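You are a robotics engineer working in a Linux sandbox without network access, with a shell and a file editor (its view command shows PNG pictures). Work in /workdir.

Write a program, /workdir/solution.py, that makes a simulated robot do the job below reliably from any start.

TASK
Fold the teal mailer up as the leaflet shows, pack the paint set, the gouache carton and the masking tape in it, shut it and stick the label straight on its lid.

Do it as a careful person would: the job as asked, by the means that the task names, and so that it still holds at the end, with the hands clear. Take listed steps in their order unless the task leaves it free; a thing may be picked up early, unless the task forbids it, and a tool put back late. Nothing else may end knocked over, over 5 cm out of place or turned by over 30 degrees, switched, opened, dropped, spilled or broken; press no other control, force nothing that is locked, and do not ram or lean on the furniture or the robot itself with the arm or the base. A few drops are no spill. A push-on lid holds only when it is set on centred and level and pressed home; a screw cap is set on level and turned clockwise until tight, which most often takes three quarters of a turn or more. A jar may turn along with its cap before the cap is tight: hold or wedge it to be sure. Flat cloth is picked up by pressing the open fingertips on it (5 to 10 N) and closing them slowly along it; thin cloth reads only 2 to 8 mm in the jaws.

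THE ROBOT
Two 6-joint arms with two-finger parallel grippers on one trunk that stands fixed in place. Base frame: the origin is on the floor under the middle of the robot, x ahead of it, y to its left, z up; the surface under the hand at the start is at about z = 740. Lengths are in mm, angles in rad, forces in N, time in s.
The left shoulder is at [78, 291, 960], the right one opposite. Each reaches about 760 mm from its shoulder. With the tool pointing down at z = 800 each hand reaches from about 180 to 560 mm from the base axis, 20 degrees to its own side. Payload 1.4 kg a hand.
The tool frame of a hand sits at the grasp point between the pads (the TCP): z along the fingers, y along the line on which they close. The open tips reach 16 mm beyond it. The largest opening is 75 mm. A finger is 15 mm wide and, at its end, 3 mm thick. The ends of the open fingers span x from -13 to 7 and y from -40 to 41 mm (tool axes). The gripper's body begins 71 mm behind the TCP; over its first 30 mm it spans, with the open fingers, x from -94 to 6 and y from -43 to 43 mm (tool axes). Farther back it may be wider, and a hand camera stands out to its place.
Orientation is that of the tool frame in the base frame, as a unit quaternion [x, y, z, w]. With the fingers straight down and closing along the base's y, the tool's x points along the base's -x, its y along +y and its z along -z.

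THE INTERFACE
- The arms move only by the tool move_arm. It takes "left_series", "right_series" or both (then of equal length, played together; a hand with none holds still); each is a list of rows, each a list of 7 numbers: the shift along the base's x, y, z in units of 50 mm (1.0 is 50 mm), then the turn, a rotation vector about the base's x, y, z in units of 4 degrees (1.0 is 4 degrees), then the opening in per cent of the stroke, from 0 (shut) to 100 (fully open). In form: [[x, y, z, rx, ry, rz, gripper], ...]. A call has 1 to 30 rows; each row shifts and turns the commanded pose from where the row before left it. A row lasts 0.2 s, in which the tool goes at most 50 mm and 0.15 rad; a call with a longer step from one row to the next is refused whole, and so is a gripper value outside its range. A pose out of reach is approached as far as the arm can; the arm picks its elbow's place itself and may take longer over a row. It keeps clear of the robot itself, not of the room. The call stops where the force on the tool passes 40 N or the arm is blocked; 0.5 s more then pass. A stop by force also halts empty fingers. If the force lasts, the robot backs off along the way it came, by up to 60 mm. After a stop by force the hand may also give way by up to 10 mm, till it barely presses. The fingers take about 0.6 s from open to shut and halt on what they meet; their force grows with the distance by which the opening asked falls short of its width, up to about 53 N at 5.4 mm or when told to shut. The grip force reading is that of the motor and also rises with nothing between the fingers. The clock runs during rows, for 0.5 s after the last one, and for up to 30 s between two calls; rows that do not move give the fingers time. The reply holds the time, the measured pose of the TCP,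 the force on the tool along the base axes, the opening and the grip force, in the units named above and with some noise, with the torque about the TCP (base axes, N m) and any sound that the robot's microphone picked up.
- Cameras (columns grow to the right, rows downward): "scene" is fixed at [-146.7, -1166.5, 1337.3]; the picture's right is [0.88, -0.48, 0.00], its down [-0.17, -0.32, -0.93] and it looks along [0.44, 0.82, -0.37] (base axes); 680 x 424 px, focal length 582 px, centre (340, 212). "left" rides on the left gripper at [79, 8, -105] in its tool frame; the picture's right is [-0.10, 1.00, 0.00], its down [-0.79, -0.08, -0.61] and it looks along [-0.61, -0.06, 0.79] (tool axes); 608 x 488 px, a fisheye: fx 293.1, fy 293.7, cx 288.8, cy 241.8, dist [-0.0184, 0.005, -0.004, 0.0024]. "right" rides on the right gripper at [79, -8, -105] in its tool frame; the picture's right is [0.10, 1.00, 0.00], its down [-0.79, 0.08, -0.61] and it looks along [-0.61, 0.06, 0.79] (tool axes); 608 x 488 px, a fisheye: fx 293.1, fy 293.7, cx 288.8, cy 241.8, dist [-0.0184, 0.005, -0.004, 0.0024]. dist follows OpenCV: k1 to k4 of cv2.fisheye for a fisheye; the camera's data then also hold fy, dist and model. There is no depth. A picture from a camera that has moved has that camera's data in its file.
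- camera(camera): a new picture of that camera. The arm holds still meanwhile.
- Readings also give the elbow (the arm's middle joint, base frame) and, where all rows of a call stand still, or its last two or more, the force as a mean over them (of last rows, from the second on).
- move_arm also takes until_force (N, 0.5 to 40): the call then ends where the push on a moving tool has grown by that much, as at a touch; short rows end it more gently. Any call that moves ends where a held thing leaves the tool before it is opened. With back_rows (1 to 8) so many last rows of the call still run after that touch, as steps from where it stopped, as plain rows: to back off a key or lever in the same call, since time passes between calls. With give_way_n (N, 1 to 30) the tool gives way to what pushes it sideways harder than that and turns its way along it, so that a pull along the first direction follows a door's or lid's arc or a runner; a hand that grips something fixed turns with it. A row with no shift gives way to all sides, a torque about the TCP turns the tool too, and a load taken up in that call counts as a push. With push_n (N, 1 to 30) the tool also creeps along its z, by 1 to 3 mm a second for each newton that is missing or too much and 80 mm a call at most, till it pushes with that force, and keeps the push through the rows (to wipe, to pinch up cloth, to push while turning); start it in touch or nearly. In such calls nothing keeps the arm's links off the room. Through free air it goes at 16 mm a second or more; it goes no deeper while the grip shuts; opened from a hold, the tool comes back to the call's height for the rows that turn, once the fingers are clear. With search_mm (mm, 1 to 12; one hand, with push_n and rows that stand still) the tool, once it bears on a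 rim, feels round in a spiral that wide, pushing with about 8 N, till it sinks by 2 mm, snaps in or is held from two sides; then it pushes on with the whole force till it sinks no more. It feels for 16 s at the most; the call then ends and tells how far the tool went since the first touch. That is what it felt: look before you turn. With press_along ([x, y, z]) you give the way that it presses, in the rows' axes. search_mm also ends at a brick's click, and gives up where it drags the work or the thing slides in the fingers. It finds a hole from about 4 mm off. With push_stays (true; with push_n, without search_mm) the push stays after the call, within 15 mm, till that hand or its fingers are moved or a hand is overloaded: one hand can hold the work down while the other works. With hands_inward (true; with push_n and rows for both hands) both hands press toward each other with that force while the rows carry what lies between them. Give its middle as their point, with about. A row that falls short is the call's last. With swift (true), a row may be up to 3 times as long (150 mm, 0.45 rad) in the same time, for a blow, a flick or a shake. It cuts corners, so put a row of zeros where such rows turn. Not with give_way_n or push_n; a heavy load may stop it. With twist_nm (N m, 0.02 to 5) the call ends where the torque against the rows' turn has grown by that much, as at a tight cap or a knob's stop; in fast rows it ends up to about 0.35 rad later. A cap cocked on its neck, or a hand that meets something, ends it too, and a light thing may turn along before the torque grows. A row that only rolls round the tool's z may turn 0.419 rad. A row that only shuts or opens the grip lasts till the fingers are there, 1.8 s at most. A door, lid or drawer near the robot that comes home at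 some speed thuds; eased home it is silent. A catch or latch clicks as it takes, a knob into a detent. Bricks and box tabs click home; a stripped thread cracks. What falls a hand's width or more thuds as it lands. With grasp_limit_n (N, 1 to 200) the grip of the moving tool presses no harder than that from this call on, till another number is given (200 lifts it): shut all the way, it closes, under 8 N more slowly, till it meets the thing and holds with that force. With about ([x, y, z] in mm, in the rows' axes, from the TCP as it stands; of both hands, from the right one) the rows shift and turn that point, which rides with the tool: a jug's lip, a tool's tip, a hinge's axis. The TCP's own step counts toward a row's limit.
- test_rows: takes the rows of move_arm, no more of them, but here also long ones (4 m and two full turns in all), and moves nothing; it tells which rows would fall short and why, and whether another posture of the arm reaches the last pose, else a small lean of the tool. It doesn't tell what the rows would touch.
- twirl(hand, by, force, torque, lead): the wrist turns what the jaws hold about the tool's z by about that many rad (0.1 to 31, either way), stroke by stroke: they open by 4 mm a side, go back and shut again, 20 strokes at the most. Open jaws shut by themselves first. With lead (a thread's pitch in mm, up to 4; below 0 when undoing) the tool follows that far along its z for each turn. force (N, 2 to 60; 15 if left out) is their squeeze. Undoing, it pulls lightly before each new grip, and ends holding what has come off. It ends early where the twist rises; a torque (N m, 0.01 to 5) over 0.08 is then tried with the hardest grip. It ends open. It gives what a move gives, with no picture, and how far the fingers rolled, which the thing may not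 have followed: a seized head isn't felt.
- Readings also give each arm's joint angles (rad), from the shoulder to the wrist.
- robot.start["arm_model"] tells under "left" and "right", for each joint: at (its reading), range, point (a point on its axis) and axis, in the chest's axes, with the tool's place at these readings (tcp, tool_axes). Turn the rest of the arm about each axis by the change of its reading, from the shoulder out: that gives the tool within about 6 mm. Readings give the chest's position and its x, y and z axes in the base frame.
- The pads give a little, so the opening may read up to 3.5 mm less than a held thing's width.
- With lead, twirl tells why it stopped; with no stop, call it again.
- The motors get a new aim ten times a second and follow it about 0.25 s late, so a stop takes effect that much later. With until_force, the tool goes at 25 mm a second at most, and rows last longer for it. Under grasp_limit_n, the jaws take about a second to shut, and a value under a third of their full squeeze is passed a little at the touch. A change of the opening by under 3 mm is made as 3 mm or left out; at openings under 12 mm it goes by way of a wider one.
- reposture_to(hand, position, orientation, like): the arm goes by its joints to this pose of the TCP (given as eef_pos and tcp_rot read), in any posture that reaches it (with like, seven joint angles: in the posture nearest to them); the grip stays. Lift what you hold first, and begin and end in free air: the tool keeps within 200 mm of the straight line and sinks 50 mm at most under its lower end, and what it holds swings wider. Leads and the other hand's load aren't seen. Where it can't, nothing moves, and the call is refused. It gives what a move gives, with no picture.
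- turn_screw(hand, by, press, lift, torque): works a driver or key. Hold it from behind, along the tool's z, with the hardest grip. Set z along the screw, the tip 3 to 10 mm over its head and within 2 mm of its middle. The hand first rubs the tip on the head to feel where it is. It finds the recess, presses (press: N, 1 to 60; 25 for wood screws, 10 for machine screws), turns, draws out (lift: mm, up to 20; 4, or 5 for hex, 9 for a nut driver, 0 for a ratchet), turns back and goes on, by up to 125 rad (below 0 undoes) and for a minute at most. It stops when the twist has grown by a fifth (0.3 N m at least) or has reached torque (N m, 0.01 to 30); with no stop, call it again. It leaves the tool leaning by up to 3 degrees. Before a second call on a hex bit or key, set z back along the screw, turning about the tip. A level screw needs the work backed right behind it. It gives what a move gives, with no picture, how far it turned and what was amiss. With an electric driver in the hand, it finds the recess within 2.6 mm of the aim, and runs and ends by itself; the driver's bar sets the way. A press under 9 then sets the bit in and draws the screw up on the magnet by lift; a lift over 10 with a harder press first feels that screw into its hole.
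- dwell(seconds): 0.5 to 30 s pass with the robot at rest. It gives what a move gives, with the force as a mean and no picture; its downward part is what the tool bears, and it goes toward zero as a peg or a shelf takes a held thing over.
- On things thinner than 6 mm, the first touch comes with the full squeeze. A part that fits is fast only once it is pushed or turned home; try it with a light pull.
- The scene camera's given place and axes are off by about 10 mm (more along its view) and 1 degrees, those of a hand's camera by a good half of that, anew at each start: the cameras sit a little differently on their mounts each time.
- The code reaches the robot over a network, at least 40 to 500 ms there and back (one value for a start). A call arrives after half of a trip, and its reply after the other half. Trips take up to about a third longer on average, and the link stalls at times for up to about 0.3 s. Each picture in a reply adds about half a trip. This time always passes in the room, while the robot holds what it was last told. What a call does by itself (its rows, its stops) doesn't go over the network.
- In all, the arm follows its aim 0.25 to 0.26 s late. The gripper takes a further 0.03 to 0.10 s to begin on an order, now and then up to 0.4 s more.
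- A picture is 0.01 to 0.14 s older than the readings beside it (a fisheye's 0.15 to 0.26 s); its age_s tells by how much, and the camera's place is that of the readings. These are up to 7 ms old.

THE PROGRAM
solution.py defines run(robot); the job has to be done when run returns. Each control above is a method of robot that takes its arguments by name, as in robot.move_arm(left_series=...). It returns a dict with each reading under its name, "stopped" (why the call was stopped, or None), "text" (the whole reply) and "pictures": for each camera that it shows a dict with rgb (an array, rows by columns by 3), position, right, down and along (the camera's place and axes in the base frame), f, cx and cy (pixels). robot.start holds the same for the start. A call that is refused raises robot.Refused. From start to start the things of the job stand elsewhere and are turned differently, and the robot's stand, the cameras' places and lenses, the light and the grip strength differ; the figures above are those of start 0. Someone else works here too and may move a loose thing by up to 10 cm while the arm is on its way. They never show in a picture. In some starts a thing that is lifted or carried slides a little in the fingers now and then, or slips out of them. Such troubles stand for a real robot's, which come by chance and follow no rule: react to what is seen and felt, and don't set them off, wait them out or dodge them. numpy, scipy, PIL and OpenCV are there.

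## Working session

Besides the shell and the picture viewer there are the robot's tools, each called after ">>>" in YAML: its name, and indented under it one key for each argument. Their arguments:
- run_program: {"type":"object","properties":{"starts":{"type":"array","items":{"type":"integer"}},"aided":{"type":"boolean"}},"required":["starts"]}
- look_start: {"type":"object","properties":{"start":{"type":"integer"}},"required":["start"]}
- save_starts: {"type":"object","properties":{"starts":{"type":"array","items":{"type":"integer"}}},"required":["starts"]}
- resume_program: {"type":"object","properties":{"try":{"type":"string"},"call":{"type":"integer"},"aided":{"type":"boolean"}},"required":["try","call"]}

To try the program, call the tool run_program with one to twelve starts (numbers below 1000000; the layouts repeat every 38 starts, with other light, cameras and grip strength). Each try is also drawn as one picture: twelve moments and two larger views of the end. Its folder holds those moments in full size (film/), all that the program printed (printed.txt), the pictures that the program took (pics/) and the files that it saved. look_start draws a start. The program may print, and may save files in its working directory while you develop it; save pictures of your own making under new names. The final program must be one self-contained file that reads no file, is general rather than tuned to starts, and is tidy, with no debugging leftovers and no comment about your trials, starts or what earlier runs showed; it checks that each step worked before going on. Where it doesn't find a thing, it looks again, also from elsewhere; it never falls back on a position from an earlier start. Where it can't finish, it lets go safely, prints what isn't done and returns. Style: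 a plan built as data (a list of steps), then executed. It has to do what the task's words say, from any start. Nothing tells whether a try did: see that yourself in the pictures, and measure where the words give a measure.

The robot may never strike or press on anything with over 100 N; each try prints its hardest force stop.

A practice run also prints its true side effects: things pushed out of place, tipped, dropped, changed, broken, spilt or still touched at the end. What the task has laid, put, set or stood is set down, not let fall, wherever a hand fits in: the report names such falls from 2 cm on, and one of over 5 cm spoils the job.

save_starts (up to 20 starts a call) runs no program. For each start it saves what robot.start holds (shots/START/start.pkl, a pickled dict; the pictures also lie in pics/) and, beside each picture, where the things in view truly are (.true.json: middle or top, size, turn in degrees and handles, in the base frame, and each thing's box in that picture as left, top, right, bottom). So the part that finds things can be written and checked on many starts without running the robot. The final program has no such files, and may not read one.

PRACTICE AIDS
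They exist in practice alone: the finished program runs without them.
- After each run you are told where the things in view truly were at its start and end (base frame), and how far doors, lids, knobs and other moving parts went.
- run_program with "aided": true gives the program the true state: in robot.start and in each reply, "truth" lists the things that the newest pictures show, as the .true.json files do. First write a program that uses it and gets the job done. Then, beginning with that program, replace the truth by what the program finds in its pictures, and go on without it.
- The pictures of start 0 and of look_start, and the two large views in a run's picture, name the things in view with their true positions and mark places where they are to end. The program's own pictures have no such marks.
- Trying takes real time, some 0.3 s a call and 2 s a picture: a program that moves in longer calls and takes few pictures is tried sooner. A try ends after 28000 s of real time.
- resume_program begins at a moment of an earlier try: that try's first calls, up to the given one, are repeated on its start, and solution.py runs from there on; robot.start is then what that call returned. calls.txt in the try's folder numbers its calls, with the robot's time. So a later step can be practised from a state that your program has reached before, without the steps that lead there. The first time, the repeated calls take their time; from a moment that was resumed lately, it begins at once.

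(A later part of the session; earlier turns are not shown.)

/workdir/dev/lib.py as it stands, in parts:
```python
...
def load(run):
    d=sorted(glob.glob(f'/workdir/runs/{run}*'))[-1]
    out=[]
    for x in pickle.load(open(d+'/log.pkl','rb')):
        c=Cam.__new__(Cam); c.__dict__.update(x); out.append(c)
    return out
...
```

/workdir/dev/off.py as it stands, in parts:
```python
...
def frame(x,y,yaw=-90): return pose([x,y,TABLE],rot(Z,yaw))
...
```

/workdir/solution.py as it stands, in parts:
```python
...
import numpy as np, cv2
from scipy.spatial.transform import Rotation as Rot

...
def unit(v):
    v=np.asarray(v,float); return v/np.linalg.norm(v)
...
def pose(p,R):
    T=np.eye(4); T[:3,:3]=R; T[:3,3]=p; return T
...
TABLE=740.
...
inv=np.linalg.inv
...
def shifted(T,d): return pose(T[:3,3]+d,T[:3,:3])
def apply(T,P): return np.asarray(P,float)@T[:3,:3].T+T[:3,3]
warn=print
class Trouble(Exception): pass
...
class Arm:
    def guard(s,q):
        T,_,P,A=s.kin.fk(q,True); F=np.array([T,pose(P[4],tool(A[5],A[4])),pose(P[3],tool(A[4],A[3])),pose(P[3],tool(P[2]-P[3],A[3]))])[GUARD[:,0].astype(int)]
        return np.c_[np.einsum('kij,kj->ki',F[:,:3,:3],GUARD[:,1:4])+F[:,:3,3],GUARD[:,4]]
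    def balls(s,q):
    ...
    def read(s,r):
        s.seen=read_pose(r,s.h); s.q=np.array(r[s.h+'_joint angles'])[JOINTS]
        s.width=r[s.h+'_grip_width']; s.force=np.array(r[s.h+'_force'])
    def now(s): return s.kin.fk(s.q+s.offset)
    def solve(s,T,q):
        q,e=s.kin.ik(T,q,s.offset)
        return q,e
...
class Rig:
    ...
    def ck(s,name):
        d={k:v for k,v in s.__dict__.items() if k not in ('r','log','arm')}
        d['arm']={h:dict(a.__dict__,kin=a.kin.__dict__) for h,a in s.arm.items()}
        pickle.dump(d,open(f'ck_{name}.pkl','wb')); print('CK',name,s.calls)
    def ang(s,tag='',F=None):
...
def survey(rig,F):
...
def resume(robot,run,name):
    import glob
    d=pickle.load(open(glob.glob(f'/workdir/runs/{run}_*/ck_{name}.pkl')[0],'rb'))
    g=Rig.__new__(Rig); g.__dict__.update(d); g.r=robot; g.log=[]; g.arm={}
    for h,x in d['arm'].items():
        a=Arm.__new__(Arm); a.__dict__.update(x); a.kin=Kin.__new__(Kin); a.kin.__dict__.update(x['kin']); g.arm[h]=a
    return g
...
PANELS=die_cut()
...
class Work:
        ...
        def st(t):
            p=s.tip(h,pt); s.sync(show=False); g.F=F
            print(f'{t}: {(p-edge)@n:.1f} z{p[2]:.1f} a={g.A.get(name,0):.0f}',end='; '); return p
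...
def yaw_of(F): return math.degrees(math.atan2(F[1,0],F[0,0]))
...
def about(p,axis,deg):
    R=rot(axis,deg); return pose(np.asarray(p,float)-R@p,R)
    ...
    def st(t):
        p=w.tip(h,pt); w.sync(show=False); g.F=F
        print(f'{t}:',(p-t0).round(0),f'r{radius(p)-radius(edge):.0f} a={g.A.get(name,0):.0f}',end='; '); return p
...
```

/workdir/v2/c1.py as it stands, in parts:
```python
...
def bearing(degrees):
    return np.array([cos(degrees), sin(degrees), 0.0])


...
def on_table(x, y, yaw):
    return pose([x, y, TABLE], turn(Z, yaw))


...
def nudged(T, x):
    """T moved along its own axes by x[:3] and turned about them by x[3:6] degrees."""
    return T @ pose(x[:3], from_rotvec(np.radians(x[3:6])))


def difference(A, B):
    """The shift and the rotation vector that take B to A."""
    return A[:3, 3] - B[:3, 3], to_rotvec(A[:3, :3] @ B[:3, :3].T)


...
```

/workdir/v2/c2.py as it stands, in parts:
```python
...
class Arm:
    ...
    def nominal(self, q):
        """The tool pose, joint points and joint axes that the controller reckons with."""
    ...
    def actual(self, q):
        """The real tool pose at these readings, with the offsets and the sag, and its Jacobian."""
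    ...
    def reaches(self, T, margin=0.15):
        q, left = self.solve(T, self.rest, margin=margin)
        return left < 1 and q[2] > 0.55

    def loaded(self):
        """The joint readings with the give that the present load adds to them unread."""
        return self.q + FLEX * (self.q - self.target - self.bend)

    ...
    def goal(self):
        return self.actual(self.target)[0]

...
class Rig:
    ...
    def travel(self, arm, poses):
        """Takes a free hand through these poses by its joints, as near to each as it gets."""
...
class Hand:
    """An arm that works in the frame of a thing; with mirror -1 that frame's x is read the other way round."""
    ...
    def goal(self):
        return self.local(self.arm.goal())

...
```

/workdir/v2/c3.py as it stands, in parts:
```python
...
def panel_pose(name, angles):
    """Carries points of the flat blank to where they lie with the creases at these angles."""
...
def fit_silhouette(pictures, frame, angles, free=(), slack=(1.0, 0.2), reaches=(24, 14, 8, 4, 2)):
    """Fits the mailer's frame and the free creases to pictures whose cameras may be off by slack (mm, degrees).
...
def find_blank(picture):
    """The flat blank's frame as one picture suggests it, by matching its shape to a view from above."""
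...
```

```bash
cd /workdir/dev; cat work.py skills.py off.py dry.py m.sh; cat e20.py e23.py
```

```text
SIDE={1:'right',-1:'left'}
NAMES={'front wall':'front','back wall':'back','lid':'lid','tuck flap':'flap'}
for s_,n_ in SIDE.items():
    for k_,v_ in {'front ear':'front ear','back ear':'back ear','lid wing':'wing','outer wall':'outer','wall top':'top','inner wall':'inner'}.items(): NAMES[n_+' '+k_]=(v_,s_)
class Work:
    def __init__(s,g):
        s.g=g; g.__dict__.setdefault('A',{})
    def sync(s,tag='',cam=None,show=True):
        g=s.g
        if cam: g.look(cam,tag)
        for t in g.truth or []:
            n=t['name'].replace('teal mailer ','')
            if n in NAMES and 'now' in t: g.A[NAMES[n]]=t['now']
            if n=='teal mailer': g.F=true_frame({'truth':g.truth})
        if show: g.ang(tag)
    def at(s,p,R,pt=(-2,0,15)): return s.g.F@tip_at(p,R,pt)
    def tip(s,h,pt=(-2,0,15)): return apply(inv(s.g.F)@s.g.arm[h].now(),pt)
    def go(s,h,T,over=None,grip=None,back=45):
        """Rise, cross over and come down along the fingers to T."""
        a=s.g.arm[h]; T0=a.goal; pre=shifted(T,-T[:3,2]*back)
        z=max(T0[2,3],pre[2,3],TABLE+(over or 0))
        near=lambda T,q:a.kin.ik(T,q,a.offset,40,.03)[0]
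        fk=lambda q:a.kin.fk(q+a.offset)
        q0=a.aim; q3=near(T,a.kin.at); q1=near(shifted(T0,[0,0,z-T0[2,3]]),q0); q2=near(shifted(pre,[0,0,z-pre[2,3]]),q3); q3=near(pre,q3)
        way=[]
        for u,v in ((q0,q1),(q1,q2),(q2,q3)):
            n=max(1,math.ceil(max(np.linalg.norm(fk(u)[:3,3]-fk(v)[:3,3])/36,np.linalg.norm(rotvec(fk(u)[:3,:3]@fk(v)[:3,:3].T))/.11,np.abs(u-v).max()/.15)))
            way+=[fk(u+(v-u)*(i+1)/n) for i in range(n)]
        s.g.move(**{h:way,'g'+h[0]:grip},step=40); s.g.move(**{h:T},step=15,hold=1)
    def park(s,h,over=150): s.go(h,pose([290,s.g.arm[h].side*260,TABLE+over],DOWN),over,back=0)
    def away(s,h,d=60):
        T=s.g.arm[h].goal; s.g.move(**{h:shifted(T,-T[:3,2]*d)},step=20)
    def do(s,h,T=None,f=None,grip=None,**kw):
        if f is not None: f=np.asarray(f,float)@s.g.F[:3,:3].T
        return s.g.move(**{h:T,'f'+h[0]:f,'g'+h[0]:grip},**kw)
    def hold(s,h,p,R,press=14,over=100):
        s.g.arm[h].point=TIP
        s.go(h,s.at([*p,14],R),over,0); s.do(h,s.at([*p,3],R),[[0,0,-1],[0,0,-press]],step=10,hold=1); print('hold',s.tip(h),s.g.arm[h].force)
    def unhold(s,h,up=20):
        T=s.g.arm[h].goal; s.do(h,[T,shifted(T,[0,0,up])],step=15)
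    def drag(s,h,p,d):
        g=s.g; a=g.arm[h]; r=unit(np.r_[p[:2],0]+np.r_[d,0]/2-[60,300*a.side,0]); R=lean(r,5,-r); d=np.r_[d,0.]
        T=lambda z:tip_at([*p[:2],TABLE+z],R)
        s.go(h,T(12),90,30); g.move(**{h:T(-14)},step=8,hold=1)
        tip=lambda:apply(a.now(),[-2,0,15])*[1,1,0]
        goal=tip()+d; cmd=d+unit(d)*20
        for _ in range(4):
            g.move(**{h:shifted(T(-14),cmd)},step=15,hold=1); e=goal-tip(); print('drag',e)
            if np.linalg.norm(e)<3: break
            cmd=cmd+e
        here=tip()-np.r_[p[:2],0]
        g.move(**{h:[shifted(T(-14),here),shifted(T(60),here)]},step=15); g.F=shifted(g.F,d)
    def pry(s,h,name,edge,out,L,push,top,camera,tilt=3,down=6,follow=0.,wd=74,along=0,over=40,ft=0,gain=.8):
        g=s.g; a=g.arm[h]; edge=np.r_[edge,0.]; n=np.r_[out,0.]; F=g.F.copy()
        R0=rot(n,along)@lean(-n,0,camera); a.point=pt=np.array([-2,np.sign(R0[:,1]@n)*wd/2,15])
        rad=lambda k:n*math.cos(math.radians(k))+Z*math.sin(math.radians(k))
        def at(ang,off=0,dz=0): return s.at(edge-n*L+rad(ang)*(L+off)+Z*dz,rot(np.cross(-n,Z),tilt+ang*follow)@R0,pt)
        def st(t):
            p=s.tip(h,pt); s.sync(show=False); g.F=F
            print(f'{t}: {(p-edge)@n:.1f} z{p[2]:.1f} a={g.A.get(name,0):.0f}',end='; '); return p
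        s.go(h,at(0,2,12),over,wd)
        s.do(h,at(0,1),[0,0,-1.5],step=8,hold=1)
        s.do(h,at(0,-5),[-n*2-Z*2,-n*2-Z*down],step=10,hold=1); st('meet')
        s.do(h,at(0,-6),[-n*push-Z*down],step=10,hold=1); p0=st('in'); off=(p0-edge)@n; k=0
        for i in range(14):
            s.do(h,at(k+5,off*0-6),-rad(k)*push+rad(k+90)*ft,step=20); p=st(f'{ft:.1f}')-p0+n*L
            now=math.degrees(math.atan2(p[2],p@n)); 
            if np.hypot(p[2],p@n)<L-9: print('SLIP'); break
            if now<k+4: ft=min(ft+gain,push*.65)
            k=max(now,0)
            if k>top: break
        s.do(h,at(k,25),hold=2); s.sync('   free'); a.point=TIP
    def spring(s,h):
        """The arm's stiffness at the working point, in the mailer's axes."""
        a=s.g.arm[h]; T,J,_,_=a.kin.fk(a.q+a.offset,True)
        Jp=s.g.F[:3,:3].T@(J[:3]+np.cross(J[3:].T,T[:3,:3]@a.point).T)
        return inv(Jp@np.diag(1/STIFFNESS)@Jp.T)
    def stroke(s,h,way,f=0,fmax=12,tol=2,name=None,down=0,last=4):
        """way: (point, axes, push direction) in the mailer's frame."""
        a=s.g.arm[h]; side=np.zeros(3); F=s.g.F.copy()
        for i,(p,R,d) in enumerate(way):
            for _ in range(last if i==len(way)-1 else 2):
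                s.do(h,s.at(p,R,a.point),f*d+side-Z*down,step=20)
                e=np.asarray(p)-s.tip(h,a.point); s.sync(show=False); s.g.F=F
                print(f'{f:.1f}',e.round(0),f'a={s.g.A.get(name,0):.0f}',end='; ')
                if down: e[2]=0
                if abs(e@d)<tol and i==len(way)-1: break
                df=s.spring(h)@e; f=np.clip(f+.9*(e@d)*(d@s.spring(h)@d),0,fmax); side=np.clip(side+.3*(df-d*(df@d)),-3,3)
                if e@d<8 and i<len(way)-1: break
        print(); return f
def crease(name,th,x,r,off=-4):
    """a point off the outer face of the front or back wall, and the way that folds it"""
    sy=-1 if name=='front' else 1; P=panel_frame(name,{name:th})
    return apply(P,[x,sy*(56.5+r),off]),P[:3,2]
def flat(x,y,yaw): return pose([x,y,TABLE],rot(Z,yaw))
def yaw_of(F): return math.degrees(math.atan2(F[1,0],F[0,0]))
def wrap(a): return (a+180)%360-180
def between(A,B,n=6): return [blend(A,B,t) for t in np.linspace(0,1,n)]
NOOKS={'notch':((0,-107,0),(0,-1,0))}
for s_ in (1,-1):
    NOOKS['front',s_]=((s_*146,-59,0),(s_*.8,-.6,0)); NOOKS['back',s_]=((s_*146,59,0),(s_*.8,.6,0)); NOOKS['flap',s_]=((s_*84,221,0),(s_*.8,.6,0))
PAIRS=[p[::k] for s in (1,-1) for p in ((('front',s),('back',-s)),(('flap',s),('front',-s)),(('flap',s),'notch')) for k in (1,-1)]
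def standing(a,p):
    """Tool pose with the shut fingertips standing at p, leaning only as far as the reach demands."""
    d=np.r_[p[:2]-[60,300*a.side],0]; tilt=np.clip((np.linalg.norm(d)-400)/4.5,0,42)
    return tip_at(p+Z*7*math.sin(math.radians(tilt)),lean(unit(d),tilt,-d))
def pair_score(pair,frames):
    P=np.array([apply(F,[NOOKS[k][0] for k in pair]) for F in frames]); r=np.hypot(P[...,0]-60,P[...,1]-[300,-300])
    return min((P[:,0,1]-P[:,1,1]).min(),230)-3*(np.maximum(r-520,0)+np.maximum(230-r,0)+np.maximum(285-P[...,0],0)).max(0).sum()
def carry(w,frames,pair=None,squeeze=3.5,down=2):
    g=w.g; arms=[g.arm[h] for h in HANDS]
    pair=pair or max(PAIRS,key=lambda p:pair_score(p,frames)); print('carry',pair,pair_score(pair,frames))
    seat,out=(np.array([NOOKS[k][i] for k in pair],float) for i in (0,1)); u=unit(seat[1]-seat[0])
    at=lambda F,off=0,z=0:[standing(a,apply(F,p)) for a,p in zip(arms,seat+out*off+Z*z)]
    force=lambda F,k:dict(fl=F[:3,:3]@u*k-Z*down,fr=-F[:3,:3]@u*k-Z*down)
    tips=lambda F:apply(inv(F),[apply(a.now(),TIP) for a in arms])-seat
    F=frames[0]
    for a,T in zip(arms,at(F,16,12)): a.point=TIP; w.go(a.h,T,70,0,back=30)
    g.move(*at(F,16),**force(F,0),step=10,hold=1); print(tips(F).ravel())
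    g.move(*at(F),**force(F,squeeze),step=6,hold=1); print(tips(F).ravel())
    g.move(*map(list,zip(*[at(F) for F in frames[1:]])),**{k:[force(F,squeeze)[k] for F in frames[1:]] for k in ('fl','fr')},step=15,hold=1); F=frames[-1]; print(tips(F).ravel())
    g.move(*[[a,b,c] for a,b,c in zip(at(F),at(F,16,2),at(F,16,50))],**{k:[v,0*v] for k,v in force(F,0).items()},step=15); g.F=F
def about(p,axis,deg):
    R=rot(axis,deg); return pose(np.asarray(p,float)-R@p,R)
def prise(w,h,edge,n,pivot,axis,angles,push,lift,camera,along=0,tilt=4,wd=60,follow=0,down=4,name=None,shrink=0):
    """Presses a pad against a cut edge and takes it up by friction."""
    g=w.g; a=g.arm[h]; edge=np.r_[edge,0.]; n=unit(np.r_[n,0.]); F=g.F.copy(); pivot=np.r_[pivot,0.]
    R=rot(np.cross(-n,Z),tilt)@rot(n,along)@lean(-n,0,camera)
    a.point=pt=np.array([5 if R[2,0]<-.1 else -8 if R[2,0]>.1 else -2,np.sign(R[:,1]@n)*wd/2,15])
    radius=lambda p:np.linalg.norm(np.cross(p-pivot,axis))
    def st(t):
        p=w.tip(h,pt); w.sync(show=False); g.F=F
        print(f'{t}:',(p-t0).round(0),f'r{radius(p)-radius(edge):.0f} a={g.A.get(name,0):.0f}',end='; '); return p
    t0=edge
    w.go(h,w.at(edge+n*10+Z*12,R,pt),45,wd,back=30)
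    w.do(h,w.at(edge+n*8,R,pt),[0,0,-1.5],step=8,hold=1)
    w.do(h,w.at(edge,R,pt),[-n*2-Z*2,-n*3-Z*down],step=10,hold=1); st('meet')
    w.do(h,w.at(edge,R,pt),[-n*push-Z*down],step=10,hold=1); p0=st('in'); p0=edge+n*((p0-edge)@n)+Z*p0[2]; ok=True
    for k in angles:
        M=about(pivot,axis,k); t0=apply(M,p0)-M[:3,:3]@n*shrink*(k/angles[-1])**2
        w.do(h,w.at(t0,rot(axis,k*follow)@R,pt),M[:3,:3]@(-n*push+Z*lift*min(1,.3+k/25)),step=8); p=st(k)
        if radius(p)<radius(t0)-12: print('SLIP'); ok=False; break
    w.do(h,w.at(p+rot(axis,k)@n*25,rot(axis,k*follow)@R,pt),hold=2); w.sync('   free'); a.point=TIP
    return ok
"""offline geometry helpers"""
for _f in ('base','blank','rig','model','work','skills'): exec(open(f'/workdir/dev/{_f}.py').read())
import itertools
ST=pickle.load(open('/workdir/shots/13/start.pkl','rb'))
ARM={h:Arm(ST,h) for h in HANDS}
def frame(x,y,yaw=-90): return pose([x,y,TABLE],rot(Z,yaw))
def hand_points(w):
    P=[]
    for z,x0,t in zip(*[np.interp(np.linspace(15,-57,19),[-57,-40,-20,0,15],v) for v in ([-57,-40,-20,0,15],[-100,-58,-39,-20,-8],[22,16,9,5,3])]):
        for x in np.linspace(x0,5,max(3,int((5-x0)/8))):
            for s in (1,-1): P+=[(x,s*w/2,z),(x,s*(w/2+t),z)]
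    P+=[(x,y,z) for x in np.linspace(-94,6,9) for y in np.linspace(-43,43,7) for z in (-63,-90)]
    P+=[(-44+30*math.cos(a),30*math.sin(a),z) for a in np.arange(8)*math.pi/4 for z in (-110,-140,-170,-195)]
    P+=[(x,y,z) for x in (62,88) for y in (-22,0,22) for z in (-98,-130)]
    return np.array(P,float)
def panel_gap(P,angles,name):
    L=apply(inv(panel_frame(name,angles)),P); poly=np.array(PANELS[name][3],float)
    a=poly; d=np.roll(poly,-1,0)-a
    t=np.clip(((L[:,None,:2]-a)*d).sum(2)/(d*d).sum(1),0,1); e=np.linalg.norm(L[:,None,:2]-a-t[...,None]*d,axis=2).min(1)
    inside=np.array([cv2.pointPolygonTest(poly.astype(np.float32),(float(x),float(y)),False)>0 for x,y in L[:,:2]])
    e[inside]=0
    return np.hypot(e,np.maximum(np.abs(L[:,2]-1.5)-1.5,0))
def clear(T,w,angles,skip=10):
    """T: the tool in the mailer frame; gaps of the hand less its tips to every panel, and its lowest point"""
    H=hand_points(w); P=apply(T,H[H[:,2]<15-skip])
    d={n:panel_gap(P,angles,n).min() for n in PANELS}
    return {n:round(v) for n,v in sorted(d.items(),key=lambda t:t[1])[:4] if v<20}
def solve(h,T):
    a=ARM[h]; q,e=a.kin.ik(T,a.kin.at); return q,(np.min(np.minimum(q-a.kin.rng[:,0],a.kin.rng[:,1]-q)) if e<.5 else -1)
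def search(h,F,p,others,angles={},tilts=(0,15,30,45),pt=TIP,w=0,n=6,towards=range(0,360,20)):
    o=HANDS[h=='left']; B=[ARM[o].balls(solve(o,F@T)[0]) for T in others]; out=[]
    print('other margins',[round(solve(o,F@T)[1],2) for T in others])
    for tilt in tilts:
        for to in (towards if tilt else [0]):
            for cam in range(0,360,30):
                T=tip_at(p,hand(to,tilt,to+cam),pt); q,m=solve(h,F@T)
                if m<.12: continue
                out.append((round(min([gap(ARM[h].balls(q),b) for b in B]+[60])),round(m,2),(to,tilt,(to+cam)%360),T))
    for tilt in tilts:
        for g_,m,k,T in sorted([x for x in out if x[2][1]==tilt],key=lambda x:-x[0]-10*min(x[1],.5))[:n]: print(g_,m,k,clear(T,w,angles))
def state(h,F,T,f=(0,0,0),pt=TIP):
    a=ARM[h]; q,m=solve(h,F@T); W,J,_,_=a.kin.fk(q,True); f=F[:3,:3]@np.array(f,float)
    qc=q+J.T@np.r_[f,np.cross(W[:3,:3]@pt,f)]/STIFFNESS
    if m>=0: m=min(m,np.min(np.minimum(qc-a.kin.rng[:,0],a.kin.rng[:,1]-qc)))
    B=a.balls(qc)[:13]; body=np.where(B[:,2]-B[:,3]<860,B[:,0]-B[:,3]-172,99).min()
    return m,a.balls(q)[:14],a.guard(qc),body
def search(h,F,p,f,others,angles={},tilts=(0,15,30,45),pt=TIP,w=0,n=4,towards=range(0,360,20),s=1):
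    o=HANDS[h=='left']; O=[state(o,F,*x) for x in others]; out=[]
    print('other margins',[(round(x[0],2),round(x[3])) for x in O])
    for tilt in tilts:
        for to in (towards if tilt else [0]):
            for cam in range(0,360,30):
                T=tip_at(p,hand(to,tilt,to+cam,s),pt); m,B,G,body=state(h,F,T,f,pt)
                if m<.1 or body<0 or apply(T,hand_points(w)[-100:])[:,2].min()<12: continue
                out.append((round(min([gap(B,x[1]) for x in O]+[60])),round(min([gap(G,x[2]) for x in O]+[60])),round(m,2),(to,tilt,(to+cam)%360),T))
    for tilt in tilts:
        for g_,g2,m,k,T in sorted([x for x in out if x[3][1]==tilt],key=lambda x:-min(x[:2])-10*min(x[2],.5))[:n]: print(g_,g2,m,k,clear(T,w,angles))
"""Kinematic dry run of ../solution.py from a checkpoint: dry.py RUN NAME"""
import sys,os,glob,pickle,numpy as np
src=open('/workdir/solution.py').read(); ns={}
os.makedirs('/tmp/dry',exist_ok=True); os.chdir('/tmp/dry')
exec(compile(src,'solution.py','exec'),ns)
Rot=ns['Rot']; HANDS=ns['HANDS']
st=pickle.load(open('/workdir/shots/0/start.pkl','rb'))
class Mock:
    start=st
    def bind(s,g):
        s.g=g; s.T={h:a.sent.copy() for h,a in g.arm.items()}; s.q={h:a.q.copy() for h,a in g.arm.items()}; s.w={h:a.width for h,a in g.arm.items()}; s.t=0
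    def reply(s):
        r=dict(time=round(s.t,1),stopped=None,text='',truth=[],pictures=st['pictures'])
        for h in HANDS:
            a=s.g.arm[h]; q=s.q[h]-a.trim-ns['FRICTION']*a.lead; T=a.kin.fk(q)
            r[h+'_eef_pos']=T[:3,3]; r[h+'_tcp_rot']=Rot.from_matrix(T[:3,:3]).as_quat(); r[h+'_joint angles']=np.insert(q,2,0)
            r[h+'_grip_width']=s.w[h]; r[h+'_force']=[0,0,0]; r[h+'_grip_force']=0; r[h+'_ft_torque']=[0,0,0]
        return r
    def move_arm(s,left_series=None,right_series=None,**kw):
        for h,rows in zip(HANDS,(left_series,right_series)):
            for r in rows or []:
                T=s.T[h]; s.T[h]=ns['pose'](T[:3,3]+np.array(r[:3])*50,Rot.from_rotvec(np.radians(np.array(r[3:6])*4)).as_matrix()@T[:3,:3]); s.w[h]=r[6]*.75
                s.q[h]=s.g.arm[h].kin.ik(s.T[h],s.q[h])[0]
        s.t+=.7+.2*len(left_series or right_series)
        return s.reply()
    def camera(s,camera): return s.reply()
    def dwell(s,seconds): return s.reply()
m=Mock(); old=ns['resume']
def res(robot,*a):
    g=old(robot,*a); m.bind(g); return g
ns['resume']=res; ns['print']=lambda *a,**k:None
ns['run'](m); print('dry ok',round(m.t))
#!/bin/bash
cd /workdir/dev; ./mk.sh base.py blank.py rig.py model.py work.py skills.py $1.py && python3 dry.py
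def crease(name,th,x,r,off=-4):
    """a point off the outer face of the front or back wall, and the way that folds it"""
    sy=-1 if name=='front' else 1; P=panel_frame(name,{name:th})
    return apply(P,[x,sy*(56.5+r),off]),P[:3,2]
def run(robot):
    g=resume(robot,'028','start'); w=Work(g)
    w.hold('left',[-40,178],hand(30,28,225),16); w.do('left',f=[5,0,-24]); w.sync('held','left')
    w.pry('right',('wing',1),[127.5,178],[1,0],45.5,10,48,-Y,tilt=4,wd=60,down=5,gain=.9,ft=2,along=20)
    if g.A['wing',1]<10: return
    g.ck('wing')
    w.unhold('left'); w.hold('left',[-60,10],hand(0,45,270),12); w.do('left',f=[0,0,-20]); w.sync('held','left'); print(w.tip('left'))
    R=hand(180,45,270)
    w.go('right',w.at([140,176,5],R),60,0); w.do('right',w.at([108,176,5],R),step=10,hold=1); w.sync('under','right')
    def way(rows): return [(crease('back',th,x,r)[0],hand(az,45,270),crease('back',th,x,r)[1]) for th,x,r,az in rows]
    f=w.stroke('right',way([(10,95,118,180),(25,80,112,180),(45,72,95,180),(65,70,60,195),(85,55,45,210),(105,30,45,220),(125,15,45,225),(140,10,45,225)]),f=1,name='back',last=2); w.sync('140','scene')
    g.ck('b140')
    w.do('left',[g.arm['left'].goal,w.at([-100,10,20],hand(0,45,270)),w.at([-200,10,60],hand(0,45,270))])
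    w.stroke('right',way([(155,10,45,225),(168,10,45,225),(178,10,45,225)]),f=f,name='back',fmax=18); w.sync('178','scene')
    w.do('right',[w.at(p,R) for p,R,_ in way([(160,10,45,225),(130,20,45,225),(100,40,45,215),(70,70,45,200),(60,110,45,190)])],hold=2); w.sync('free')
    g.ck('back'); g.save()
def run(robot):
    g=resume(robot,'046','s1'); w=Work(g); g.F=flat(318,24,-93)
    w.park('left')
    w.hold('right',[-25,15],hand(0,30,270,-1),12); w.do('right',f=[0,3,-20]); w.sync('held','left')
    prise(w,'left',[-100,207.3],[-.322,.947],[0,56.5],X,[3,7,12,18,25,32,39,45],7,3.5,-X,along=-25,name='back',shrink=2)
    w.sync('','left'); g.ck('pried'); g.save()
```

View /workdir/start0/pics/000_scene.png

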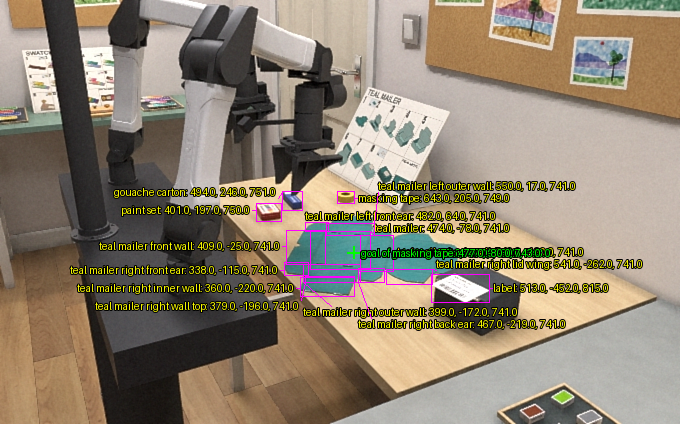

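```bash
cd /workdir/v2; cat > c4.py <<'EOF'
# ---------------------------------------------------------------- calibration

FIT_SPREAD = np.array([1.5, 2, 2, 4, 3, 3, 30, 30, 30, 0.5, 1, 0.5, 4, 4, 4, 1.5, 1.5, 1.5])

# Views of the blank: the hand's aim, then its place outward, inward and up from the blank's middle.
SURVEY_VIEWS = [
    ((0, 0, 180), (-70, 0, 170)), ((0, 0, 180), (-120, -30, 120)), ((40, 35, 220), (0, 0, 110)),
    ((70, 40, 150), (-20, 20, 110)), ((0, 15, 110), (-20, 30, 110)), ((-70, 35, 200), (-30, 0, 110)),
    ((0, 20, 260), (-20, -30, 110)), ((50, 45, 290), (-10, 0, 110)), ((0, 30, 180), (30, 0, 100)),
]


class Survey:
    """Fits the kinematics of both arms to views of the blank, which may have been moved between them."""

    def __init__(self, rig):
        self.arms, self.views, self.frames = rig.arms, [], []
        self.first = [(arm.q, arm.reading[:3, 3]) for arm in self.arms]

    def add(self, arm, camera, frame, moved):
        """Takes in a view; camera is its pose in the blank's frame. Gives the blank's frame."""
        if moved or not self.frames:
            self.frames.append(frame)
        self.views.append((arm, arm.loaded(), camera, len(self.frames) - 1, arm.target + arm.trim - arm.q))
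        x = np.concatenate([arm.fit for arm in self.arms] + [np.zeros(3 * len(self.frames))])
        self.frames = self.adopt(least_squares(self.misfit, x, loss='soft_l1', f_scale=2, max_nfev=12).x)
        return self.frames[-1]

    def adopt(self, x):
        for arm, fit in zip(self.arms, x[:36].reshape(2, 18)):
            arm.adopt(fit)
        return [nudged(F, [a, b, 0, 0, 0, c]) for F, (a, b, c) in zip(self.frames, x[36:].reshape(-1, 3))]

    def misfit(self, x):
        frames, out = self.adopt(x), [x[:36] / np.tile(FIT_SPREAD, 2), x[36:] / 100]
        for arm, q, camera, k, _ in self.views:
            d, w = difference(arm.actual(q)[0], frames[k] @ camera @ inv(arm.mount))
            out += [d / 0.8, w * 330]
        out += [(arm.actual(q)[0][:3, 3] - p) / 10 for arm, (q, p) in zip(self.arms, self.first)]
        return np.concatenate(out)

    def trim(self, arm):
        """Makes up for the steady part of the joints' lag behind their commands."""
        views = [view for view in self.views if view[0] is arm][1:]
        jacobians = [arm.actual(view[1])[1] * np.repeat([1, 100], 3)[:, None] for view in views]
        normal = sum(J.T @ J for J in jacobians) + 100 ** 2 * np.eye(6)
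        arm.trim = np.linalg.solve(normal, sum(J.T @ J @ view[4] for J, view in zip(jacobians, views)))


def shoulder(arm):
    """The foot of the axis that the arm swings about."""
    return np.r_[arm.points[0, :2], TABLE]


def heading(d):
    return math.degrees(math.atan2(d[1], d[0]))


def parking(arm):
    return pose([270, arm.side * 330, TABLE + 220], aim(0, 0, 180))


EOF
cat > c5.py <<'EOF'
# ---------------------------------------------------------------- the job

class Mailer:
    """Where the mailer is taken to lie, and how far each of its creases is taken to be bent."""

    def __init__(self):
        self.frame, self.angles = None, {}


class Job:
    def __init__(self, robot):
        self.rig, self.mailer = Rig(robot), Mailer()
        self.survey = Survey(self.rig)

    def hands(self, side):
        """The hand on this side of the mailer and the other one, in a frame that has that side at +x."""
        near, far = self.rig.arms[::-side]
        return Hand(self.rig, near, self.mailer, side), Hand(self.rig, far, self.mailer, side)

    def park(self, arm):
        start, end = arm.goal(), parking(arm)
        self.rig.travel(arm, [shifted(start, Z * max(0, TABLE + 150 - start[2, 3])), end])

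    def view_blank(self, arm, picture):
        """Adds one picture of the flat blank to the survey."""
        known = sum(view[0] is arm for view in self.survey.views) >= 3
        frame, _, (camera,), count = fit_silhouette([picture], find_blank(picture), {}, (), (15, 3), (30, 20, 12, 6, 3, 2))
        if count >= 70:
            before = self.mailer.frame
            moved = before is None or norm(apply(frame, CORNERS) - apply(before, CORNERS), axis=1).max() > (15 if known else 70)
            self.mailer.frame = self.survey.add(arm, camera, frame, moved)

    def calibrate(self):
        rig = self.rig
        for arm in rig.arms:
            self.view_blank(arm, rig.look(arm))
        if self.mailer.frame is None:
            raise Trouble('the blank is not to be seen')
        for arm, other in (rig.arms, rig.arms[::-1]):
            self.park(other)
            for (toward, tilt, camera), (out, inward, up) in SURVEY_VIEWS:
                middle = apply(self.mailer.frame, [0, 40, 0])
                middle[:2] = np.clip(middle[:2], [340, -130], [440, 130])
                way = heading(middle - shoulder(arm))
                T = pose(middle + bearing(way) * out + bearing(way - 90 * arm.side) * inward + Z * up,
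                         aim(way - arm.side * toward, tilt, way - arm.side * camera))
                for _ in range(10):
                    if not arm.reaches(T):
                        T = shifted(T, -15 * bearing(way))
                rig.travel(arm, [T])
                self.view_blank(arm, rig.look(arm))
            self.survey.trim(arm)


CORNERS = np.array([[-208, 0, 0], [208, 0, 0], [0, 267, 0]])
EOF
cat > dbg.py <<'EOF'

# ================================================================ development harness
import sys,types,pickle,glob,traceback,os,time
np.set_printoptions(precision=1,suppress=True,linewidth=200)
NAMES={'front wall':'front','back wall':'back','lid':'lid','tuck flap':'flap'}
for s_,n_ in {1:'right',-1:'left'}.items():
    for k_,v_ in {'front ear':'front ear','back ear':'back ear','lid wing':'wing','outer wall':'outer','wall top':'top','inner wall':'inner'}.items(): NAMES[n_+' '+k_]=(v_,s_)
def short(n): return n[:2] if isinstance(n,str) else ''.join(w[0] for w in n[0].split()).upper()+('r' if n[1]>0 else 'l')
HAND_BALLS=np.array([[-4,0,0,10],[-14,0,-22,22],[-25,0,-48,32],[-62,0,-58,24],[-18,20,-85,26],[-18,-20,-85,26],[-70,20,-85,26],[-70,-20,-85,26],[-44,0,-125,32],[-44,0,-166,36],[75,0,-115,22],[45,0,-125,12],[15,0,-125,12]],float)
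GUARD=np.array([[0,-3,-4,7,8],[0,-86,-5,-57,11],[0,-2,28,-58,9],[0,-2,-28,-58,9],[0,-38,-6,-132,19],[0,-89,35,-71,7],[0,-85,-38,-86,8],[0,-43,0,-162,34],[0,91,0,-118,7],[0,48,0,-117,7],
  [1,34,-3,-13,29],[2,-1,9,-1,49],[2,-9,-42,71,23],[2,-17,-39,12,26],[1,-30,2,-4,31],[3,-3,7,-10,47],[3,-4,8,22,44],[3,-2,-32,65,32],[3,0,-27,107,37],[3,-12,-30,142,38],[3,-24,-32,178,39],[3,0,0,224,46],[3,-11,3,266,56],[3,-41,-45,212,49]],float)
def _axes(z,x):
    z=unit(z); x=unit(x-z*(x@z)); return np.c_[x,np.cross(z,x),z]
def gap(A,B): return (norm(A[:,None,:3]-B[None,:,:3],axis=2)-A[:,None,3]-B[None,:,3]).min()
def guard(a,q):
    T,P,A=a.nominal(q); F=np.array([T,pose(P[4],_axes(A[5],A[4])),pose(P[3],_axes(A[4],A[3])),pose(P[3],_axes(P[2]-P[3],A[3]))])[GUARD[:,0].astype(int)]
    return np.c_[np.einsum('kij,kj->ki',F[:,:3,:3],GUARD[:,1:4])+F[:,:3,3],GUARD[:,4]]
def balls(a,q,real=True):
    T=a.actual(q)[0] if real else a.nominal(q)[0]
    return np.c_[apply(T,HAND_BALLS[:,:3]),HAND_BALLS[:,3]]
def hand_points(w):
    P=[]
    for z,x0,t in zip(*[np.interp(np.linspace(15,-57,19),[-57,-40,-20,0,15],v) for v in ([-57,-40,-20,0,15],[-100,-58,-39,-20,-8],[22,16,9,5,3])]):
        for x in np.linspace(x0,5,max(3,int((5-x0)/8))):
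            for s in (1,-1): P+=[(x,s*w/2,z),(x,s*(w/2+t),z)]
    P+=[(x,y,z) for x in np.linspace(-94,6,9) for y in np.linspace(-43,43,7) for z in (-63,-90)]
    P+=[(-44+30*math.cos(a),30*math.sin(a),z) for a in np.arange(8)*math.pi/4 for z in (-110,-140,-170,-195)]
    P+=[(x,y,z) for x in (62,88) for y in (-22,0,22) for z in (-98,-130)]
    return np.array(P,float)
def panel_gap(P,angles,name):
    L=apply(inv(panel_pose(name,angles)),P); a=np.array(PANELS[name][3],float); d=np.roll(a,-1,0)-a; r=L[:,None,:2]-a
    t=np.clip((r*d).sum(2)/(d*d).sum(1),0,1); e=norm(r-t[...,None]*d,axis=2).min(1)
    cross=((r[...,1]<0)!=(r[...,1]<d[:,1]))&(r[...,0]<d[:,0]*r[...,1]/(d[:,1]+1e-9)); e[cross.sum(1)%2==1]=0
    return np.hypot(e,np.maximum(np.abs(L[:,2]-1.5)-1.5,0))
def clear(T,w,angles,skip=25,below=12):
    H=hand_points(w); P=apply(T,H[H[:,2]<15-skip])
    d={short(n):panel_gap(P,angles,n).min() for n in PANELS}; d['table']=P[:,2].min()
    return {n:round(v) for n,v in sorted(d.items(),key=lambda t:t[1])[:3] if v<below}
class Spy:
    def __init__(s,robot):
        s.robot=robot; s.start=robot.start; s.calls=0; s.A={}; s.F=None; s.things={}; s.shown={}; s.t=0; s.see(robot.start); s.file=open('trace.txt','w'); s.warn={}; s.pics=[]; s.sounds=[]
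    def see(s,r):
        s.t=r.get('time',s.t); s.last=r
        for t in r.get('truth') or []:
            n=t['name'].replace('teal mailer ',''); s.things[n]=t
            if n in NAMES and 'now' in t: s.A[NAMES[n]]=t['now']
            if n=='teal mailer': s.F=t
    def state(s,full=False):
        d={short(n):round(v) for n,v in s.A.items()}
        if s.F: d['@']=(*[round(c) for c in s.F['centre']],round(s.F['yaw']),round(s.F.get('tilt',0)))
        o=' '.join(f'{k}={v}'.replace(' ','') for k,v in d.items() if (v if full else v!=s.shown.get(k,0))); s.shown=d; return o
    def log(s,*a): print(*a,file=s.file,flush=True)
    def __getattr__(s,name):
        def call(**kw):
            r=getattr(s.robot,name)(**kw); s.calls+=1; s.see(r); return r
        return call
SPY=None; JOB=None
def note(*a): SPY.log('   #',*a)
def say(*a): print(*a); SPY.log('   ##',*a)
_row=Arm.row; _send=Rig.send; _look=Rig.look
def row(a,T,push):
    r=_row(a,T,push); a.__dict__.setdefault('_rows',[]).append((a.target,a.target+a.bend)); return r
def send(g,rows,options):
    n=max(map(len,rows.values())); Q=[a.__dict__.pop('_rows',None) or [(a.target,a.target+a.bend)]*n for a in g.arms]; w=[]
    gs=min(gap(*(balls(a,q[i][0]) for a,q in zip(g.arms,Q))) for i in range(n)); gc=min(gap(*(guard(a,q[i][1]) for a,q in zip(g.arms,Q))) for i in range(n))
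    if gs<5 or gc<10: w.append(f'GAP{gs:.0f}/{gc:.0f}')
    for a,q in zip(g.arms,Q):
        if a.name+'_series' not in rows: continue
        qc=np.array([x[1] for x in q]); lim=np.minimum(qc-a.limits[0],a.limits[1]-qc).min(0)
        if lim.min()<.02: w.append(f'{a.name[0]}JOINT{lim.argmin()}')
        B=np.concatenate([balls(a,x,False) for x in qc])
        if ((B[:,0]-B[:,3]<165)&(B[:,2]-B[:,3]<860)).any(): w.append(a.name[0]+'BODY')
    try: _send(g,rows,options)
    except Trouble as e: w.append('STOP '+str(e)); raise
    finally:
        F=JOB.mailer.frame if JOB.mailer.frame is not None else np.eye(4); o=[]
        for a in g.arms:
            if a.name+'_series' not in rows: continue
            T=inv(F)@a.now(); p=apply(T,a.point); e=p-apply(inv(F)@a.goal(),a.point); f=F[:3,:3].T@a.push
            i=lambda v:','.join(f'{x:.0f}' for x in v)
            o.append(f'{a.name[0].upper()} {i(p)} e{i(e)}'+(f' f{i(f)}' if norm(f) else '')+f' w{a.width:.0f}')
            c=clear(T,a.width,SPY.A or JOB.mailer.angles,below=4)
            if c: o.append('!'+','.join(c))
        snd=[l for l in SPY.last['text'].split('\n') if 'sound' in l.lower() or 'heard' in l.lower()]
        SPY.log(SPY.calls,*o,'|',SPY.state(),*w,*snd)
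        if w: SPY.warn[SPY.calls]=w
def look(g,a):
    p=_look(g,a); SPY.pics.append(dict(call=SPY.calls,arm=a.name,data=dict(p.__dict__),A=dict(SPY.A),F=SPY.F,frame=JOB.mailer.frame,angles=dict(JOB.mailer.angles),things=dict(SPY.things),tools={b.name:(b.now(),b.width) for b in g.arms})); return p
Arm.row=row; Rig.send=send; Rig.look=look
_m=types.ModuleType('sol'); sys.modules['sol']=_m
for _k,_v in list(globals().items()):
    if isinstance(_v,type) and _v.__module__==Arm.__module__ and _v is not Arm: setattr(_m,_k,_v); _v.__module__='sol'
_m.Arm=Arm; Arm.__module__='sol'
def ck(name):
    r=JOB.rig.robot; JOB.rig.robot=None
    pickle.dump((JOB,SPY.calls,SPY.A,SPY.F,SPY.things),open(f'ck_{name}.pkl','wb')); JOB.rig.robot=r
    say('CK',name,SPY.calls,f't{SPY.t:.0f}',SPY.state(True))
def begin(robot,run=None,name=None):
    global SPY,JOB
    SPY=Spy(robot)
    if run:
        JOB,SPY.calls,SPY.A,SPY.F,SPY.things=pickle.load(open(glob.glob(f'/workdir/runs/{run}_*/ck_{name}.pkl')[0],'rb')); JOB.rig.robot=SPY; SPY.state()
        if hasattr(robot,'bind'): robot.bind(JOB); SPY.A={}
    else:
        JOB=Job(SPY)
        if hasattr(robot,'bind'): robot.bind(JOB)
    return JOB
def run(robot):
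    try: experiment(robot)
    except Trouble as e: say('TROUBLE',e)
    except Exception: say(traceback.format_exc()[-900:])
    finally:
        if SPY:
            say('END',SPY.calls,f't{SPY.t:.0f}',SPY.state(True),list(SPY.warn.items())[:8]); pickle.dump(SPY.pics,open('pics.pkl','wb'))
EOF
cat > dry.py <<'EOF'
"""Kinematic dry run of ../solution.py"""
import sys,os,pickle,numpy as np
src=open('/workdir/solution.py').read(); ns={'__name__':'solx'}
os.makedirs('/tmp/dry',exist_ok=True); os.chdir('/tmp/dry')
exec(compile(src,'/workdir/solution.py','exec'),ns); ns['DRY']=True
Rot=ns['Rotation']; st=pickle.load(open('/workdir/shots/11/start.pkl','rb')); st.pop('truth',None)
class Mock:
    start=st; t=0
    def bind(s,job): s.g=job.rig
    def reply(s):
        r=dict(time=round(s.t,1),stopped=None,text='',truth=[],pictures=st['pictures'])
        for a in s.g.arms:
            h=a.name; q=a.target+a.bend*ns['FLEX']/(1+ns['FLEX']); T=a.nominal(q)[0]
            r[h+'_eef_pos']=T[:3,3]; r[h+'_tcp_rot']=Rot.from_matrix(T[:3,:3]).as_quat(); r[h+'_joint angles']=np.insert(q,2,0)
            r[h+'_grip_width']=a.grip; r[h+'_force']=[0,0,0]; r[h+'_grip_force']=0; r[h+'_ft_torque']=[0,0,0]
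        return r
    def move_arm(s,left_series=None,right_series=None,**kw):
        s.t+=.7+.2*len(left_series or right_series); return s.reply()
    def camera(s,camera): return s.reply()
    def dwell(s,seconds): return s.reply()
exec(open('/workdir/v2/drypatch.py').read(),ns)
ns['run'](Mock())
EOF
cat > drypatch.py <<'EOF'
def _vb(self,arm,picture):
    self.mailer.frame=on_table(424,25,-67); self.survey.views.append((arm,arm.q,None,0,np.zeros(6)))
Job.view_blank=_vb
EOF
cat > m.sh <<'EOF'
#!/bin/bash
cd /workdir/v2; cat c[0-9].py dbg.py $1.py > ../solution.py; [ -z "$2" ] && python3 dry.py
EOF
chmod +x m.sh
cat > x1.py <<'EOF'
def experiment(robot):
    j=begin(robot); t=time.process_time(); j.calibrate(); ck('cal')
    s=j.survey; say(len(s.views),len(s.frames),'cpu',round(time.process_time()-t),j.mailer.frame[:2,3],round(yaw_of(j.mailer.frame),1))
    if 'DRY' in globals(): return
    for a in j.rig.arms:
        E=np.array([np.r_[difference(a.actual(q)[0],s.frames[k]@c@inv(a.mount))]*[1,1,1,57,57,57] for b,q,c,k,_ in s.views if b is a])
        say(a.fit,len(E),'rms',np.sqrt((E**2).mean(0)),'trim',np.degrees(a.trim))
        note(E); note(np.array([a.actual(v[1])[1][:3]@(v[4]-a.trim) for v in s.views if v[0] is a]))
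EOF
./m.sh x1; cat /tmp/dry/trace.txt
```

```text
CK cal 40 t58 
20 0 cpu 1 [424.  25.] -67.0
END 40 t58  []
3 R 267,-279,205 e0,0,0 w75 | 
4 L -65,-16,155 e0,0,0 w75 | 
6 L -124,-18,105 e0,0,0 w75 | 
8 L 2,20,99 e0,0,0 w75 | 
10 L -6,-11,98 e0,0,0 w75 | 
12 L -6,-11,96 e0,0,0 w75 | 
14 L -33,13,98 e0,0,0 w75 | 
16 L -36,37,96 e0,0,0 w75 | 
18 L -6,10,100 e0,0,0 w75 | 
20 L 25,42,88 e0,0,0 w75 | 
22 L -340,-21,205 e0,0,0 w75 | 
23 R 19,-58,155 e0,0,0 w75 | 
25 R 58,-81,105 e0,0,0 w75 | 
27 R -17,26,99 e0,0,0 w75 | 
29 R -30,-2,98 e0,0,0 w75 | 
31 R -30,-3,96 e0,0,0 w75 | 
33 R 7,-1,98 e0,0,0 w75 | 
35 R 23,16,96 e0,0,0 w75 | 
37 R -16,14,100 e0,0,0 w75 | 
39 R -21,58,88 e0,0,0 w75 | 
   ## CK cal 40 t58 
   ## 20 0 cpu 1 [424.  25.] -67.0
   ## END 40 t58  []
```

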